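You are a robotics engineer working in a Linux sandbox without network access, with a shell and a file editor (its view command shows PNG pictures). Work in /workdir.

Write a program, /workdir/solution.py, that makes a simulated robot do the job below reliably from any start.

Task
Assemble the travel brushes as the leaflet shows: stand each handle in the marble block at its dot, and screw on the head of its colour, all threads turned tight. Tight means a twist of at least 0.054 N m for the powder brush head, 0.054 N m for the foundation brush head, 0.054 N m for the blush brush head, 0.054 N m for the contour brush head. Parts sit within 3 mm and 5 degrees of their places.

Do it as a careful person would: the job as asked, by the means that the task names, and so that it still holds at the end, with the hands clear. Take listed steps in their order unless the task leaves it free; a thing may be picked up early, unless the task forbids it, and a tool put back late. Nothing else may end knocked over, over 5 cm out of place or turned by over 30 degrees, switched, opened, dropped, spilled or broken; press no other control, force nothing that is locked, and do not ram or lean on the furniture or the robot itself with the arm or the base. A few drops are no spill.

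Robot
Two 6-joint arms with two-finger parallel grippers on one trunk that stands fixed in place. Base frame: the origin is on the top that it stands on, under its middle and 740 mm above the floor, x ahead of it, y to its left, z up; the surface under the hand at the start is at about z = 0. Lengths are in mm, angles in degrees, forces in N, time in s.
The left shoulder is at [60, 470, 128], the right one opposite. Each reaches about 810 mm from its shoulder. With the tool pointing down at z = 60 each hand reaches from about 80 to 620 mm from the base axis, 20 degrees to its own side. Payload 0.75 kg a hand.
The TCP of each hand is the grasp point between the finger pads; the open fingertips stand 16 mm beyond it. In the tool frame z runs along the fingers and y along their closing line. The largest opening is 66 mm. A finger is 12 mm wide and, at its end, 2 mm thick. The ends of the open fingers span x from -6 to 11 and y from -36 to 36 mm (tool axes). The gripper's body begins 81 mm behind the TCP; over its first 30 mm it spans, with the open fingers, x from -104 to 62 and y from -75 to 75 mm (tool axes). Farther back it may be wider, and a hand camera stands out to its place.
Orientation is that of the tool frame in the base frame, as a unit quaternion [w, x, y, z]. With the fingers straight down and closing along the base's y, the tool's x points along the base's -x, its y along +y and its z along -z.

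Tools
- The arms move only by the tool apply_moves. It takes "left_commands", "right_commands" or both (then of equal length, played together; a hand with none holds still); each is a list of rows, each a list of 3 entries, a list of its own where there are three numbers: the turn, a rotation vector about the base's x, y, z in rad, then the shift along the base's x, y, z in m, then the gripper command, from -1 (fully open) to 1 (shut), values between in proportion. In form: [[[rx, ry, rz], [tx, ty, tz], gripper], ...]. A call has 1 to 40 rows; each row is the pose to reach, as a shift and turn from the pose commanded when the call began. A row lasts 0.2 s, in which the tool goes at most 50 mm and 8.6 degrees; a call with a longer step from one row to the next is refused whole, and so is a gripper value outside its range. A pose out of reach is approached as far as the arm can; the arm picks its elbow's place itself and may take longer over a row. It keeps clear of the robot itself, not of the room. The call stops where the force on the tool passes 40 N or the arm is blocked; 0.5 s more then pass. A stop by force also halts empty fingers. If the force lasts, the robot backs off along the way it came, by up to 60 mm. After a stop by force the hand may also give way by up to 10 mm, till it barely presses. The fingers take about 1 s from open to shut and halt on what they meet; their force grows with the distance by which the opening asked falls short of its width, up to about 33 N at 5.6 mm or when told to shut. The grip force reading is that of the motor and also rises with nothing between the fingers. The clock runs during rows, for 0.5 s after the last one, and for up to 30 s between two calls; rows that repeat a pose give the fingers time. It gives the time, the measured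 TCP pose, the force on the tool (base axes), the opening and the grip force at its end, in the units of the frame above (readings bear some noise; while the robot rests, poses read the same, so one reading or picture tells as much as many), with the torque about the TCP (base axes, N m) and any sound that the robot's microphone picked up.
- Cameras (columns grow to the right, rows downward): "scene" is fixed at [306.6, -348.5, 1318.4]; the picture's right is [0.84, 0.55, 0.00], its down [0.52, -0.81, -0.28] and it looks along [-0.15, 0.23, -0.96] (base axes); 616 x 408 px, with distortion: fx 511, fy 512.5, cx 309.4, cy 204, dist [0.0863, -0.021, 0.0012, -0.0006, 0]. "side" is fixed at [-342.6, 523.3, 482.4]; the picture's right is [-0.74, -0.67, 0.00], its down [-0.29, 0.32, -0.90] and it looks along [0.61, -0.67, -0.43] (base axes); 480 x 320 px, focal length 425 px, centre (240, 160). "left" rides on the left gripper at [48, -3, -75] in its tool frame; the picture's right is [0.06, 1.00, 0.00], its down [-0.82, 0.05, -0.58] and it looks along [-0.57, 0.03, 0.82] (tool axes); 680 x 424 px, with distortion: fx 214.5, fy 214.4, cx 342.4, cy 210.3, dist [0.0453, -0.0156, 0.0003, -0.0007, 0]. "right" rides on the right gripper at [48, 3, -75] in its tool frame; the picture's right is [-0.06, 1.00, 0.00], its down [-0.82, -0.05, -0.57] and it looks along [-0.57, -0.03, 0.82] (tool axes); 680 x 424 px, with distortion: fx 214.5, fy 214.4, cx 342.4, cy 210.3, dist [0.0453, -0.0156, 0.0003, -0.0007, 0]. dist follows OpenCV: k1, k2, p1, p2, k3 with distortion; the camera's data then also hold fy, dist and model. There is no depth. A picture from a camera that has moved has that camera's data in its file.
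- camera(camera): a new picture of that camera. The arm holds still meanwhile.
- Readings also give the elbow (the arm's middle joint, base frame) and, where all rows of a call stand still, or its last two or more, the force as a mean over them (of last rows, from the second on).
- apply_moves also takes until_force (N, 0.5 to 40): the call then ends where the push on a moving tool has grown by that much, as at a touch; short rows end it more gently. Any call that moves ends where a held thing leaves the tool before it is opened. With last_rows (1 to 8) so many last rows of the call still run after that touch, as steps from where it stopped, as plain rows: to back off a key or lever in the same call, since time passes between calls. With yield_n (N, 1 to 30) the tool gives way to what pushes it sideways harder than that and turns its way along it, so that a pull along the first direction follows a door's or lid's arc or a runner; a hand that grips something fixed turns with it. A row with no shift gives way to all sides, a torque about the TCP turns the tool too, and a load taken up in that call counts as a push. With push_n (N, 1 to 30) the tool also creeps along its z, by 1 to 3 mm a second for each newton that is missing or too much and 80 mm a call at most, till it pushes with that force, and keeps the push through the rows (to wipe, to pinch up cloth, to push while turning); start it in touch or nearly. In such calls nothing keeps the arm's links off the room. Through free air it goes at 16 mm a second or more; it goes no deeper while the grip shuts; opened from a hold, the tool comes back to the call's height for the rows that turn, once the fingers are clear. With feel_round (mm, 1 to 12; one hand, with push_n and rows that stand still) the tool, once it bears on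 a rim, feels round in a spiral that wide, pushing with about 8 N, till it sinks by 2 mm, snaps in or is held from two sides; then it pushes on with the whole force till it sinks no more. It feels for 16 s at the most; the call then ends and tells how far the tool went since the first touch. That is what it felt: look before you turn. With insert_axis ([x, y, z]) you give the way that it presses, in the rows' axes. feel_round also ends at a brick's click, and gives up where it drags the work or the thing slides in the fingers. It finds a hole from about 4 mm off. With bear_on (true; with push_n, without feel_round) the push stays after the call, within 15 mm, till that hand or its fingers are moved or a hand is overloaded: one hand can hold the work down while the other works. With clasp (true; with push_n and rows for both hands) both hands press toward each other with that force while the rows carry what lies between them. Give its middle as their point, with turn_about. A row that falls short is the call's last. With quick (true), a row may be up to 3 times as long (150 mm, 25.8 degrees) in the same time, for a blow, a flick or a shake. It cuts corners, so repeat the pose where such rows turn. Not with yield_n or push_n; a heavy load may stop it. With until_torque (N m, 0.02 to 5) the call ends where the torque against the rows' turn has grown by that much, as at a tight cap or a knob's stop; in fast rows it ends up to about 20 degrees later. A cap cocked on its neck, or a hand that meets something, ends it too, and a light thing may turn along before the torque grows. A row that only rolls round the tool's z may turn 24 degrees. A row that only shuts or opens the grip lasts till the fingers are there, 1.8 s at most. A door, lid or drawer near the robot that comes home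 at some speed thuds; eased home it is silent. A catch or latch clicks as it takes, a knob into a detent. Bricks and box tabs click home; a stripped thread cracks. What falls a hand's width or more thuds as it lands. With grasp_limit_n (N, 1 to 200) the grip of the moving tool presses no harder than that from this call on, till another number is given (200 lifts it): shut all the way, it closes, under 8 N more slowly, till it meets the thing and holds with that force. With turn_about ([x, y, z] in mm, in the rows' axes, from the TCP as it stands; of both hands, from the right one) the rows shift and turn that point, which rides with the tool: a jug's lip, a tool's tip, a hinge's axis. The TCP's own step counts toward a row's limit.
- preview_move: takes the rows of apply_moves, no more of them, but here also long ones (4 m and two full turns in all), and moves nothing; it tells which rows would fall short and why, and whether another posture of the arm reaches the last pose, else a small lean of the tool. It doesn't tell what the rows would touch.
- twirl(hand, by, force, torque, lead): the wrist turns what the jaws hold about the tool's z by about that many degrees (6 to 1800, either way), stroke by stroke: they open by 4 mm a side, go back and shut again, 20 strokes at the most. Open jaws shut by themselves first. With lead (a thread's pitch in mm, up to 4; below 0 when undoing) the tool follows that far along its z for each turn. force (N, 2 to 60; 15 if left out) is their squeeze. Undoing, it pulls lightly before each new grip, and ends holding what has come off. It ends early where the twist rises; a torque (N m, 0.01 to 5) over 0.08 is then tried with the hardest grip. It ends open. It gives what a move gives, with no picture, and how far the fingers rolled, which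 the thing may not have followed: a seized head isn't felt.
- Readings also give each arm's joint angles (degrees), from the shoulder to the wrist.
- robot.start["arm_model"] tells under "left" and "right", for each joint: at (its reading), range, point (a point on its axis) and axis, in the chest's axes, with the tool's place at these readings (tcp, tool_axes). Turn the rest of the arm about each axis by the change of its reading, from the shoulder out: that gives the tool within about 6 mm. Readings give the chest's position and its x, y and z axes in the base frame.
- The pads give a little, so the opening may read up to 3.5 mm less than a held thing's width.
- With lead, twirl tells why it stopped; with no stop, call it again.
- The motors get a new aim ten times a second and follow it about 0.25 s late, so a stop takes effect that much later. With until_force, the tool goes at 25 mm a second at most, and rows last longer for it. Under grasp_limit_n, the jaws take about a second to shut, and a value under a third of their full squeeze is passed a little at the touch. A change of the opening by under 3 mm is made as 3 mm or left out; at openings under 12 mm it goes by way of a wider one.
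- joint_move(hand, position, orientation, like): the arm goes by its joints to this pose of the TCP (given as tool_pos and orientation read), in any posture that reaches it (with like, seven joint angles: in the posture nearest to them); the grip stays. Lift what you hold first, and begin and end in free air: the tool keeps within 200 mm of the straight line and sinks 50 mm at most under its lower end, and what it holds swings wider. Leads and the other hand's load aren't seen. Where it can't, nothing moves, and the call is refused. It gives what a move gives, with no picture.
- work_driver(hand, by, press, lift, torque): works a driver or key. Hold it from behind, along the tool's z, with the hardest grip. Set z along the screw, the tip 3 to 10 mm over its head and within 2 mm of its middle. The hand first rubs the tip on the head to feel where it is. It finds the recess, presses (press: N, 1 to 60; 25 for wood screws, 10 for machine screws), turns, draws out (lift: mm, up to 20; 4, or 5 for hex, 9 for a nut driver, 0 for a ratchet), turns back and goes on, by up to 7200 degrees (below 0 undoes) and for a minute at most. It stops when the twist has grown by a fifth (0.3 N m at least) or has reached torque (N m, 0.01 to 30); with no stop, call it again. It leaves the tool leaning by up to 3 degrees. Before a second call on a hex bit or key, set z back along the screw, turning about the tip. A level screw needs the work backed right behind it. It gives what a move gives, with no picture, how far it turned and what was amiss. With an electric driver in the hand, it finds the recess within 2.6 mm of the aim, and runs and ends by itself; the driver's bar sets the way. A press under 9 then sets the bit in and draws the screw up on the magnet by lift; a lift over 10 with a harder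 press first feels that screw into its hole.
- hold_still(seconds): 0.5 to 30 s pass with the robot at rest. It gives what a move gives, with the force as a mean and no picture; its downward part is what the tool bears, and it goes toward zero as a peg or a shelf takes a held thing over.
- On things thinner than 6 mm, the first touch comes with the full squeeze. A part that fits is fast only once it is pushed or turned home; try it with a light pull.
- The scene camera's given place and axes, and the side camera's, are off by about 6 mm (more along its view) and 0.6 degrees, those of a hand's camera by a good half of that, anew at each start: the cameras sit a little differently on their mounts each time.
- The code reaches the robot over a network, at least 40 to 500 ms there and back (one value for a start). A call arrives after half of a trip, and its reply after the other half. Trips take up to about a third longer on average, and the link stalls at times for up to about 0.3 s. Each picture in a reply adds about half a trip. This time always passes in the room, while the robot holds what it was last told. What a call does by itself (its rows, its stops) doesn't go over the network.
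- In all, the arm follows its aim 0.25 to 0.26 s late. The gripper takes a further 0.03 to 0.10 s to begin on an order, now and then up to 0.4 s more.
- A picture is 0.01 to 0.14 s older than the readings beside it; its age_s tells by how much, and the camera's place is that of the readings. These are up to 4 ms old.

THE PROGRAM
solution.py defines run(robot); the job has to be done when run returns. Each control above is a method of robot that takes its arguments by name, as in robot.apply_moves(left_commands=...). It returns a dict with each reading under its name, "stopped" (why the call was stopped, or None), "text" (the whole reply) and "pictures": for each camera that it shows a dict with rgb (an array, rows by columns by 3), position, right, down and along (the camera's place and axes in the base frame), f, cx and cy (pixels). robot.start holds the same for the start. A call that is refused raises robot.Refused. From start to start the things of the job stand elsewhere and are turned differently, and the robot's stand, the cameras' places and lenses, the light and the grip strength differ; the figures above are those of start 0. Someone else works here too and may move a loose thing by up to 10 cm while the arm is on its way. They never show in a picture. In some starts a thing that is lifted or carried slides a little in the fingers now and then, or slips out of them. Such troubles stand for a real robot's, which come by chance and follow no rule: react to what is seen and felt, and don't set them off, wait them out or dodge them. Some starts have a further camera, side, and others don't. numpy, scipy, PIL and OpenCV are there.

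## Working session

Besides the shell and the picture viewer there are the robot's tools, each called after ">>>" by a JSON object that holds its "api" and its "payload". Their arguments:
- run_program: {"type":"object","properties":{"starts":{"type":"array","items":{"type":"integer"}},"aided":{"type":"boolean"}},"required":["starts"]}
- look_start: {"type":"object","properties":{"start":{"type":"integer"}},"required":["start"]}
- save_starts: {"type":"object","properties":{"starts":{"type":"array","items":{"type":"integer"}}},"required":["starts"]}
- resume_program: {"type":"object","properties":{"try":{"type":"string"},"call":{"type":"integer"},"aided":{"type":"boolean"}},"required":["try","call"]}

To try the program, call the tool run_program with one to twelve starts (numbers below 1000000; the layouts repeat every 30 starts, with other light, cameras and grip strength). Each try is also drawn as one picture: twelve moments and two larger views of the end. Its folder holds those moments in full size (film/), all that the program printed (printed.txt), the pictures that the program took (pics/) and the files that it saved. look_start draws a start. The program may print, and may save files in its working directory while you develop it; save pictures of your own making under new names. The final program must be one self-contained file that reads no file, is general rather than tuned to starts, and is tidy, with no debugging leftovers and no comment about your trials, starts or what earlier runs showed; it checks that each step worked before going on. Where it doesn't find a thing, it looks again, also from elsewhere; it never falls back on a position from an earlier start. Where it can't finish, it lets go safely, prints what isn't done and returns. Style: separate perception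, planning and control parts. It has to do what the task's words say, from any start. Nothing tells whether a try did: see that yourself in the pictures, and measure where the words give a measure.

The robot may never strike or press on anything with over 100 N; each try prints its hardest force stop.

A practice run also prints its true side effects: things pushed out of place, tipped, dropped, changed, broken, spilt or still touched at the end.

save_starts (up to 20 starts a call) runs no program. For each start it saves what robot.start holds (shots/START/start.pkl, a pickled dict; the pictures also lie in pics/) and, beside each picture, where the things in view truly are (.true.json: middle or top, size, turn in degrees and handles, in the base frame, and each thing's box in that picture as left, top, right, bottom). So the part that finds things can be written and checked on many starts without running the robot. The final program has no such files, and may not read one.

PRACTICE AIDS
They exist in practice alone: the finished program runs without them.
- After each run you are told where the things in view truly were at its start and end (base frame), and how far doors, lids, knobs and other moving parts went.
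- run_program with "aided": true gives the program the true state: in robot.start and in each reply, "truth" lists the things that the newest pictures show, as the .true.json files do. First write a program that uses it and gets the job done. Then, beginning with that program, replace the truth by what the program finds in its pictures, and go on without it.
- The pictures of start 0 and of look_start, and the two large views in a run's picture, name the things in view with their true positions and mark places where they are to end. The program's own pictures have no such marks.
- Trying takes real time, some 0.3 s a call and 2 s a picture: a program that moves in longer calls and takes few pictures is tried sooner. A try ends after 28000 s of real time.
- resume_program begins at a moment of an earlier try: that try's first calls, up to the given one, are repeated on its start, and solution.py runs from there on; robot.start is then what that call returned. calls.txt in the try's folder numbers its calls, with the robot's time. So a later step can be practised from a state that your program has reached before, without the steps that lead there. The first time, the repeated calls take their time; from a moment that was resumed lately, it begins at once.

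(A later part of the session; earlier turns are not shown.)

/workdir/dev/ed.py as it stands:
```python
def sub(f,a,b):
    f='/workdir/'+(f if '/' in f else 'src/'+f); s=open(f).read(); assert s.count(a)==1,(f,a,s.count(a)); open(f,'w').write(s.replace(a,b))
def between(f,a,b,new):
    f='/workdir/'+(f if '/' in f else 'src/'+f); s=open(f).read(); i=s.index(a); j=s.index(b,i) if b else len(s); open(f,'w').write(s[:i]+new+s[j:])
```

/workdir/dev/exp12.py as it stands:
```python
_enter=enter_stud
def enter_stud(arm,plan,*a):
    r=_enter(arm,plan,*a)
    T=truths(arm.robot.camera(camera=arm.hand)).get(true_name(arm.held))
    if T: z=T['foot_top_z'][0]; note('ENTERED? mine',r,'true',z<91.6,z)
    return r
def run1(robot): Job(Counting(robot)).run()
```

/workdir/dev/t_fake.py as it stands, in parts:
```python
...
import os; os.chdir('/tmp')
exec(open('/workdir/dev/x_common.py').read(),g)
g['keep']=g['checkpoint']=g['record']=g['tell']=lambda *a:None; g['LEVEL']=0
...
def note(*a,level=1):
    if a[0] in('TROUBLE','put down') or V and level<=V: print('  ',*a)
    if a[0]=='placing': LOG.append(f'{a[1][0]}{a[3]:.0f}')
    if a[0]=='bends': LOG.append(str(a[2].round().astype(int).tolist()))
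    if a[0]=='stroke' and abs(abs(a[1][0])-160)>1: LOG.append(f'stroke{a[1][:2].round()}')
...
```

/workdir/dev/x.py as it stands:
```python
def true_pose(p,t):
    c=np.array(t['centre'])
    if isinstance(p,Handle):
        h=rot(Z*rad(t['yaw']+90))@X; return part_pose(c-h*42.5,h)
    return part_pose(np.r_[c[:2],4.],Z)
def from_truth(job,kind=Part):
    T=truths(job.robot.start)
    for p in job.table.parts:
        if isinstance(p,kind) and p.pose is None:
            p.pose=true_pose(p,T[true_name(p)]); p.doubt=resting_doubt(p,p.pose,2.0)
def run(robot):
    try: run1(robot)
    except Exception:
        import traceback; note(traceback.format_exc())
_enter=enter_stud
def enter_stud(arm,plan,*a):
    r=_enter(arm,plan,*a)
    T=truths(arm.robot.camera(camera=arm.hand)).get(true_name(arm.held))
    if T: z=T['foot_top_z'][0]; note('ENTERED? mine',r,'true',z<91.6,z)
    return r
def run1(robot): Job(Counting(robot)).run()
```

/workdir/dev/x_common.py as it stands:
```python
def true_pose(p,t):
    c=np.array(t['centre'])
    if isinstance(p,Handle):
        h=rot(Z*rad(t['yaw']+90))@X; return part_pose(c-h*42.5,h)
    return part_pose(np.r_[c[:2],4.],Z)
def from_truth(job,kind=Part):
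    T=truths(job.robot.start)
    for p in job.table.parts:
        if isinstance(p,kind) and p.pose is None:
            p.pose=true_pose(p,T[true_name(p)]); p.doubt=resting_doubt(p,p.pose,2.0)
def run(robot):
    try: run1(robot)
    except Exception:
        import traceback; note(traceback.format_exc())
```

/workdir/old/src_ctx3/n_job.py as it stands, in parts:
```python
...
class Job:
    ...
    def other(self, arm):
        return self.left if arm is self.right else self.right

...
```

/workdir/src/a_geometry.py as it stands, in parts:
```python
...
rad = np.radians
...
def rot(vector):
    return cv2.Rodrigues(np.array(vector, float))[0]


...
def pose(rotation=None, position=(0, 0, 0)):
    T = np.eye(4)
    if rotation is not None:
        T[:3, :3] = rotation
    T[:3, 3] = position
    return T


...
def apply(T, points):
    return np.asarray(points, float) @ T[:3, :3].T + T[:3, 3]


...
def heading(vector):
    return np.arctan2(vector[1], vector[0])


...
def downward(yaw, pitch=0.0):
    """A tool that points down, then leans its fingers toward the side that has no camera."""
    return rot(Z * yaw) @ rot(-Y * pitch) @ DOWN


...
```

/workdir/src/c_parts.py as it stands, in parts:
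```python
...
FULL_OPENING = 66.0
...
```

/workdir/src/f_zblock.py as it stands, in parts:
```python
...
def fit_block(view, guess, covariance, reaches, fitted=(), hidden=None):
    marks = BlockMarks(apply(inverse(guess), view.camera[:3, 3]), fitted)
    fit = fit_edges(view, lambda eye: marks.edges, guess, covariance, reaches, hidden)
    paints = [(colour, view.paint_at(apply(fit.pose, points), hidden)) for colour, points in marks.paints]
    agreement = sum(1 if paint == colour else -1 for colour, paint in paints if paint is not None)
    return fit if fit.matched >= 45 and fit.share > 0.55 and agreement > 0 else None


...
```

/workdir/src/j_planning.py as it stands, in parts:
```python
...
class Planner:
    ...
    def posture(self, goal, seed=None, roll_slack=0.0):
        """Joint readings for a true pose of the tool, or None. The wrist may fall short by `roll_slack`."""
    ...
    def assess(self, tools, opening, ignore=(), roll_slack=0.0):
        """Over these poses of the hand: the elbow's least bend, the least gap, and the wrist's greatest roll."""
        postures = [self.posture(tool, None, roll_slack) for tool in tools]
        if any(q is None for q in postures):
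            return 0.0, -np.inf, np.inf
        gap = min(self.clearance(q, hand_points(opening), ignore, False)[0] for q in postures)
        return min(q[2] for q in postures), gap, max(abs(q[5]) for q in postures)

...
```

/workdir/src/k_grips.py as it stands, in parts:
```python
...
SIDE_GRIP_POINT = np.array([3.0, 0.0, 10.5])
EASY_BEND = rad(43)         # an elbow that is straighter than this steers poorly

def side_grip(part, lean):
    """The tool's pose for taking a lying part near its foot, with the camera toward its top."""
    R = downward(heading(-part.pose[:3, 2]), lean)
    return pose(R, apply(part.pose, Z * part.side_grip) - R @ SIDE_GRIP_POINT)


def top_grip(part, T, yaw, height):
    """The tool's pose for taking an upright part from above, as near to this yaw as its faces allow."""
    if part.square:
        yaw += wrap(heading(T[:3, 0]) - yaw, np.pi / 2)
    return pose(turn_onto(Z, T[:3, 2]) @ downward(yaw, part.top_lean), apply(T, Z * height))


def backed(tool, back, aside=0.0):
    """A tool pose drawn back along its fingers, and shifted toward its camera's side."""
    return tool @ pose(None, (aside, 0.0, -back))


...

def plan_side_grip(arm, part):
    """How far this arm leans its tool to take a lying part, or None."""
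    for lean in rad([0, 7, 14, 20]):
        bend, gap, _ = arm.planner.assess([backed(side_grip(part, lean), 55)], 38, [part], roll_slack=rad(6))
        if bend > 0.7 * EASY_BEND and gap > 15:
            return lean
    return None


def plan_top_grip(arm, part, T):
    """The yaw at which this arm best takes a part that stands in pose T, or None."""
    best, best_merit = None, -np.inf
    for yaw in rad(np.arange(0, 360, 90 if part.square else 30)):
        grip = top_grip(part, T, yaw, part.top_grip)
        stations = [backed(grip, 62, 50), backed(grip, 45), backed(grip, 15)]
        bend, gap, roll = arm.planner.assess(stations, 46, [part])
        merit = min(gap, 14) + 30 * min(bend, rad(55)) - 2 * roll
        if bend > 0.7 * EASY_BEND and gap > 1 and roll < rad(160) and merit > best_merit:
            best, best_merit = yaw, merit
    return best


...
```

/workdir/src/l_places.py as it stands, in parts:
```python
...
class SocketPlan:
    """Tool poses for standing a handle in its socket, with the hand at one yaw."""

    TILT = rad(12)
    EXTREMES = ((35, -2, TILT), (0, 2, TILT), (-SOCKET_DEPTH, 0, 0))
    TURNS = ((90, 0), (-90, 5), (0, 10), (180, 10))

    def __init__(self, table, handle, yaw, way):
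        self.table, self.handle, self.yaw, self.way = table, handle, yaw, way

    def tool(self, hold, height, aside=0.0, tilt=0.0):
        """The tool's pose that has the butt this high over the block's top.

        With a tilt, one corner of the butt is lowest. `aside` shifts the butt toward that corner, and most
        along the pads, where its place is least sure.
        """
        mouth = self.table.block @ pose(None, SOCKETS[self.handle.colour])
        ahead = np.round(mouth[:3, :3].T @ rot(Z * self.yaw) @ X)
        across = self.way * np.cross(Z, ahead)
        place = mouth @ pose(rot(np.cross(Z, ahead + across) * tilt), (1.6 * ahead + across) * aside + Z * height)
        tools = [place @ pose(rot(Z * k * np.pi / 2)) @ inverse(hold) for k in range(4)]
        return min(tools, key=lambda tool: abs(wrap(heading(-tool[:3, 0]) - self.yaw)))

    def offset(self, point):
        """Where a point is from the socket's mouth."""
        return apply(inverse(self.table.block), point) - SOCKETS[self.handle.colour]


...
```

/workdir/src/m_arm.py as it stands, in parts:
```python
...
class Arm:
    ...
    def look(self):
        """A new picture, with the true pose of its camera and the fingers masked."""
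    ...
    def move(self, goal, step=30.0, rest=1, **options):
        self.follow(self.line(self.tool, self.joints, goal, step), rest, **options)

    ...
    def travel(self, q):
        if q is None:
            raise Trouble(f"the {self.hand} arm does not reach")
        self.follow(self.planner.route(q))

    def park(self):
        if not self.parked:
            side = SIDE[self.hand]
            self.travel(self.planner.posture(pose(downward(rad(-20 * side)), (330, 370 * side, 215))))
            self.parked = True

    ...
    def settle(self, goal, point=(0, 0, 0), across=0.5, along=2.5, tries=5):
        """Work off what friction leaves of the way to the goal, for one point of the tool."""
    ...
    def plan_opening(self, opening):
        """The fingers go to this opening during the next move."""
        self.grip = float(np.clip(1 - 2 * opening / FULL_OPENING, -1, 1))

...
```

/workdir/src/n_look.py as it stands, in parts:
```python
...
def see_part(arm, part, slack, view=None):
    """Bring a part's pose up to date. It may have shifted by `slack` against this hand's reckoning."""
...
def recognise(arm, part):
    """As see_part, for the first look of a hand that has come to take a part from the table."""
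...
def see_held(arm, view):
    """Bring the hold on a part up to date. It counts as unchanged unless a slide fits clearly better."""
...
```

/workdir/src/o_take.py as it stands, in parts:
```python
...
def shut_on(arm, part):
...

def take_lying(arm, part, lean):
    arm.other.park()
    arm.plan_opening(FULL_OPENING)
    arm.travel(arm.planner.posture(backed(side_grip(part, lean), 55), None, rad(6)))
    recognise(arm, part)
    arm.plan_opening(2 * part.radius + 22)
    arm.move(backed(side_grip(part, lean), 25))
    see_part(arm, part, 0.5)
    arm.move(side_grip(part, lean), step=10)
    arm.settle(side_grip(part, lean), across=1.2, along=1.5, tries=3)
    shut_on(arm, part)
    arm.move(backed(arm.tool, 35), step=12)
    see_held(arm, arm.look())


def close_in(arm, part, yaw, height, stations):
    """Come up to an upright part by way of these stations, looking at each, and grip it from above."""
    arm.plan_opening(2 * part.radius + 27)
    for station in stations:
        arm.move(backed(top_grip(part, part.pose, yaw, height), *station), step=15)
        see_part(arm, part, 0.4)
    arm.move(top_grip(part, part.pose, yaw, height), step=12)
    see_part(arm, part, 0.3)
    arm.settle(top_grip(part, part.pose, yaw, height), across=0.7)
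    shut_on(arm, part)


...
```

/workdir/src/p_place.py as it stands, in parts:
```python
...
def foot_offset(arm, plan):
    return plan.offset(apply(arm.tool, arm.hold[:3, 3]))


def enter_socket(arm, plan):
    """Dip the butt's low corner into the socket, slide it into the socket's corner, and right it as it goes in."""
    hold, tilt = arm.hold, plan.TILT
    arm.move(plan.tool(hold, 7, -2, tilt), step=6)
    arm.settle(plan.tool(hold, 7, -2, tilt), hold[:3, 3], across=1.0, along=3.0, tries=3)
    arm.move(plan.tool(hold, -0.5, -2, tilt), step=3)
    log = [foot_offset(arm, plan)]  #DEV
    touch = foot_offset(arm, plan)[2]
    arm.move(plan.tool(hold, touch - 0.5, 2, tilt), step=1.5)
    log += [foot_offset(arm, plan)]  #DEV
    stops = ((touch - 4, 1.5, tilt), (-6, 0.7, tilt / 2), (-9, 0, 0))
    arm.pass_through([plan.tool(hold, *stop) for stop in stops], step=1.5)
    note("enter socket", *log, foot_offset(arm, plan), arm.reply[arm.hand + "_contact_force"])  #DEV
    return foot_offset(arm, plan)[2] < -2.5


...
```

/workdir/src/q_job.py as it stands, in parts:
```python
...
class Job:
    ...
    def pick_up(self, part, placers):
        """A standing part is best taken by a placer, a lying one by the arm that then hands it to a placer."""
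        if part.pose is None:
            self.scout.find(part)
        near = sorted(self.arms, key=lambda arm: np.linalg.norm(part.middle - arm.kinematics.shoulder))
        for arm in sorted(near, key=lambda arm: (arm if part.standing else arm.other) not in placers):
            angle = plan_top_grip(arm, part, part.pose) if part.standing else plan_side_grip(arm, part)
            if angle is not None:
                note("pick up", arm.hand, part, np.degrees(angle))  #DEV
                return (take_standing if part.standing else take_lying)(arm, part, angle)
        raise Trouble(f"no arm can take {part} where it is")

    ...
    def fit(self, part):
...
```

```bash
cd /workdir; cp -r src old/src_ctx6; cat > /tmp/e.py <<'E'
import sys; sys.path.insert(0,'/workdir/dev')
from ed import *
# 1 socket
sub('p_place.py','''    arm.move(plan.tool(hold, -0.5, -2, tilt), step=3)
    log = [foot_offset(arm, plan)]  #DEV
    touch = foot_offset(arm, plan)[2]
    arm.move(plan.tool(hold, touch - 0.5, 2, tilt), step=1.5)
    log += [foot_offset(arm, plan)]  #DEV
''','''    arm.move(plan.tool(hold, -0.5 - plan.lag, -2, tilt), step=3)
    log = [foot_offset(arm, plan)]  #DEV
    touch = min(foot_offset(arm, plan)[2], plan.TOUCH) - plan.lag
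    arm.move(plan.tool(hold, touch - 0.5, 2, tilt), step=1.5)
    log += [foot_offset(arm, plan)]  #DEV
    plan.lag = np.clip(plan.lag + foot_offset(arm, plan)[2] - plan.TOUCH - 0.5, 0.0, 3.0)
''')
sub('l_places.py','''    TILT = rad(12)
    EXTREMES = ((35''','''    TILT = rad(12)
    TOUCH = 1.5                 # at this height the tilted butt meets the socket's rim
    EXTREMES = ((35''')
sub('l_places.py','''        self.table, self.handle, self.yaw, self.way = table, handle, yaw, way
''','''        self.table, self.handle, self.yaw, self.way = table, handle, yaw, way
        self.lag = 0.0          # how much lower to aim, against the arm's friction
''')
# 2 block
sub('f_zblock.py','''    return fit if fit.matched >= 45 and fit.share > 0.55 and agreement > 0 else None
''','''    much = fit.matched >= 45 and fit.share > 0.55 and agreement > 0
    little_but_clear = fit.matched >= 28 and fit.share > 0.78 and agreement >= 0
    return fit if much or little_but_clear else None
''')
# 3 side grip
between('k_grips.py','def side_grip(','def top_grip(','''class SideGrip:
    """A way to take a lying part near its foot, with the camera toward its top."""

    def __init__(self, part, play, roll, lean):
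        self.part, self.opening, self.roll, self.lean = part, 2 * part.radius + play, roll, lean

    def tool(self, back=0.0):
        """The tool's pose this far before the grip."""
        axis = self.part.pose[:3, 2]
        R = rot(axis * self.roll) @ downward(heading(-axis), self.lean)
        grip = pose(R, apply(self.part.pose, Z * self.part.side_grip) - R @ SIDE_GRIP_POINT)
        return backed(grip, back + 8 * abs(self.roll))


''')
between('k_grips.py','def plan_side_grip(','def plan_top_grip(','''def plan_side_grip(arm, part):
    """This arm's way to take a lying part, or None. Beside the block, the fingers open less and tip away from it."""
    loose = [other for other in arm.table.parts if not other.in_place]
    for play, roll in ((22, 0), (11, 0), (11, 15), (11, -15), (9, 28), (9, -28)):
        for lean in (0, 7, 14, 20, 30):
            grip = SideGrip(part, play, rad(roll), rad(lean))
            bend, gap, _ = arm.planner.assess([grip.tool(55)], 38, [part], rad(6))
            if bend > 0.7 * EASY_BEND and gap > 12:
                if arm.planner.assess([grip.tool(5)], grip.opening, loose, rad(6))[1] > 1.5:
                    return grip
    return None


''')
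between('o_take.py','def take_lying(','def close_in(','''def take_lying(arm, part, grip):
    arm.other.park()
    arm.plan_opening(FULL_OPENING)
    arm.travel(arm.planner.posture(grip.tool(55), None, rad(6)))
    recognise(arm, part)
    arm.plan_opening(grip.opening)
    arm.move(grip.tool(25))
    see_part(arm, part, 0.5)
    arm.move(grip.tool(), step=10)
    arm.settle(grip.tool(), across=1.2, along=1.5, tries=3)
    shut_on(arm, part)
    arm.move(backed(arm.tool, 35), step=12)
    see_held(arm, arm.look())


''')
sub('q_job.py','''            angle = plan_top_grip(arm, part, part.pose) if part.standing else plan_side_grip(arm, part)
            if angle is not None:
                note("pick up", arm.hand, part, np.degrees(angle))  #DEV
                return (take_standing if part.standing else take_lying)(arm, part, angle)
''','''            plan = plan_top_grip(arm, part, part.pose) if part.standing else plan_side_grip(arm, part)
            if plan is not None:
                note("pick up", arm.hand, part, np.degrees(plan) if part.standing else (plan.opening, np.degrees([plan.roll, plan.lean])))  #DEV
                return (take_standing if part.standing else take_lying)(arm, part, plan)
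''')
E
python3 /tmp/e.py; grep -n "side_grip(" src/*.py; cat dev/t_fake.py | head -60
```

```text
src/k_grips.py:47:def plan_side_grip(arm, part):
src/q_job.py:35:            plan = plan_top_grip(arm, part, part.pose) if part.standing else plan_side_grip(arm, part)
"""Runs the job's motions on the stand-in with perception stubbed out."""
import sys,time; from fake import *
import os; os.chdir('/tmp')
exec(open('/workdir/dev/x_common.py').read(),g)
g['keep']=g['checkpoint']=g['record']=g['tell']=lambda *a:None; g['LEVEL']=0
V=int(os.environ.get('V',0)); LOG=[]
def note(*a,level=1):
    if a[0] in('TROUBLE','put down') or V and level<=V: print('  ',*a)
    if a[0]=='placing': LOG.append(f'{a[1][0]}{a[3]:.0f}')
    if a[0]=='bends': LOG.append(str(a[2].round().astype(int).tolist()))
    if a[0]=='stroke' and abs(abs(a[1][0])-160)>1: LOG.append(f'stroke{a[1][:2].round()}')
g['note']=note
def bearings(s):
    T=truths(s.robot.start); B=T['marble block']; s.table.block=flat_pose(*B['centre'][:2],36,rad(B['yaw'])); L=T['leaflet']; s.table.leaflet=flat_pose(*L['centre'][:2],0,rad(L['yaw']+90))@pose(None,[-96,0,0])
    for a in s.arms:
        a.model.seat=pose(None,[48,0,-75]); a.friction=lambda q:(np.zeros(6),np.zeros(6)); a.look=lambda:None; a.grips=lambda p:True; a.park()
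def overview(s):
    for a in s.arms: a.park()
    return s
def bare(s):
    T=truths(s.robot.start); P=np.stack([*np.meshgrid(np.arange(20,420,5.),np.arange(-240,280,5.)),np.zeros((104,80))],-1).reshape(-1,3); r=np.linalg.norm(P,axis=1)-50
    for n in('marble block','handle tray','brush head tray','leaflet'):
        t=T[n]; loc=(P-t['centre'])@rot(Z*rad(t['yaw'])); r=np.minimum(r,box_distance(np.abs(loc[:,:2])-np.array(t['size'][:2])/2)-5)
    return P,r
def scan(s,view,kind): g['from_truth'](s,kind)
S=g['Scout']; S.get_bearings=bearings; S.overview=overview; S.scan=scan; S.find_block=lambda s:None
for n in('see_part','recognise','see_held','see_block'): g[n]=lambda *a:None
g['bare_spots']=bare; g['sight_in_place']=lambda *a:True; g['rise_of']=lambda *a:0.; g['resisting_twist']=lambda *a:1
g['print']=lambda *a:None
for n in sys.argv[1:]:
    f=Fake(int(n)); t=time.time(); LOG.clear(); j=g['Job'](f); j.run()
    print(n,'sim',round(f.t),'cpu',round(time.time()-t),all(p.done for p in j.table.parts),' '.join(LOG),flush=True)
```

```bash
cd /workdir/dev; (timeout 550 python3 t_fake.py 15 16 17 18 19 20 21 22 > /tmp/f1.txt 2>&1 &) ; timeout 550 python3 t_fake.py 23 24 25 26 27 28 29 3 > /tmp/f2.txt 2>&1; sleep 20; cut -c1-220 /tmp/f1.txt /tmp/f2.txt
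```

```text
   put down the pink head [135. -10.   0.] 73.41599609664249
15 sim 684 cpu 12 True [63, 86] r90 [84, 69] r90 [0, 109] r90 [15, 99] r90 [42, 67] r90 [69, 42] l90 [0, 96] r90 [0, 83] r90
16 sim 661 cpu 11 True [77, 88] r90 [96, 68] r90 [0, 114] r90 [51, 103] r90 [67, 71] r90 [86, 46] r90 [0, 101] r90 [34, 87] r90
   put down the purple handle [125.  15.   0.] 73.43505824186792
   put down the black handle [125.  15.   0.] 73.43505824186792
   put down the purple head [125.  15.   0.] 73.43505824186792
   put down the black head [125.  15.   0.] 73.43505824186792
17 sim 792 cpu 15 True [81, 68] r90 [72, 88] r90 [91, 0] l-90 [62, 35] l90 [67, 51] r90 [53, 75] r90 [82, 0] l-90 [72, 0] l90
   put down the pink handle [90. 20.  0.] 118.4093254858906
   put down the teal head [95. 45.  0.] 73.4093254858906
   put down the pink head [95. 45.  0.] 73.4093254858906
18 sim 758 cpu 14 True [88, 61] r-90 [88, 19] l90 [80, 70] r90 [86, 79] r-90 [79, 21] l90 [81, 0] l90 [66, 76] r90 [74, 58] r90
19 sim 657 cpu 9 True [52, 84] r90 [77, 72] r90 [0, 99] r90 [0, 93] r90 [42, 68] r90 [70, 50] r90 [0, 88] r90 [0, 79] r90
20 sim 667 cpu 10 True [65, 95] r90 [64, 101] r90 [64, 76] r90 [65, 87] r90 [54, 82] r90 [51, 91] r90 [50, 55] r90 [54, 71] r90
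21 sim 668 cpu 10 True [76, 85] r90 [94, 63] r90 [0, 116] r90 [51, 102] r90 [58, 70] r90 [79, 43] r90 [0, 102] r90 [0, 88] r90
22 sim 680 cpu 9 True [48, 97] r-90 [0, 98] r-90 [86, 62] r90 [71, 71] r90 [0, 88] r-90 [0, 91] r-90 [68, 75] r90 [46, 80] r90
23 sim 684 cpu 11 True [62, 78] r90 [71, 55] r90 [23, 108] r90 [48, 95] r90 [38, 76] r90 [54, 52] r90 [0, 107] r90 [0, 93] r90
24 sim 668 cpu 11 True [64, 89] r90 [85, 72] r90 [0, 113] r90 [23, 102] r90 [45, 71] r90 [71, 48] r90 [0, 100] r90 [0, 87] r90
25 sim 689 cpu 10 True [49, 82] r90 [0, 92] r90 [94, 79] r-90 [75, 68] r90 [19, 89] r90 [0, 99] r90 [82, 59] r90 [62, 76] r90
26 sim 651 cpu 9 True [80, 89] r90 [67, 84] r90 [41, 91] r90 [65, 91] r90 [61, 78] r90 [76, 71] r90 [0, 84] r90 [36, 82] r90
   put down the pink head [130. -10.   0.] 73.41599609664249
27 sim 696 cpu 11 True [74, 84] r90 [93, 63] r90 [0, 114] r90 [48, 101] r90 [55, 68] r90 [77, 40] l90 [0, 101] r90 [0, 86] r90
   put down the teal handle [130. -15.   0.] 73.42719185044027
   put down the purple handle [130. -15.   0.] 73.42719185044027
   put down the black handle [130. -15.   0.] 73.42719185044027
   put down the teal head [130. -15.   0.] 73.42719185044027
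   put down the pink head [130. -15.   0.] 118.42719185044027
   put down the purple head [130. -15.   0.] 28.427191850440273
   put down the black head [130. -15.   0.] 28.427191850440273
28 sim 893 cpu 18 True [107, 38] l-90 [107, 44] r90 [78, 0] l90 [85, 23] l90 [99, 0] l-90 [101, 0] l-90 [87, 0] l90 [92, 0] l90
   put down the pink head [135. -10.   0.] 73.4093254858906
29 sim 705 cpu 10 True [77, 79] r90 [93, 55] r90 [0, 112] r90 [53, 97] r90 [56, 63] r90 [76, 28] l90 [0, 98] r90 [0, 83] r90
   put down the teal handle [135. -10.   0.] 73.41599609664249
   put down the pink handle [135. -10.   0.] 73.41599609664249
   put down the purple handle [135. -10.   0.] 73.41599609664249
   put down the black handle [135. -10.   0.] 73.41599609664249
   put down the teal head [135. -10.   0.] 73.41599609664249
   put down the pink head [135. -10.   0.] 73.41599609664249
   put down the purple head [135. -10.   0.] 73.41599609664249
   put down the black head [135. -10.   0.] 73.41599609664249
3 sim 892 cpu 20 True [111, 0] l90 [106, 0] l90 [116, 0] l90 [115, 0] l90 [101, 0] l90 [94, 0] l90 [110, 0] l90 [107, 0] l90
```

```bash
cd /workdir; cat dev/x_common.py dev/exp12.py > dev/x.py; python3 dev/build.py dev/x.py
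```

```text
(no output)
```

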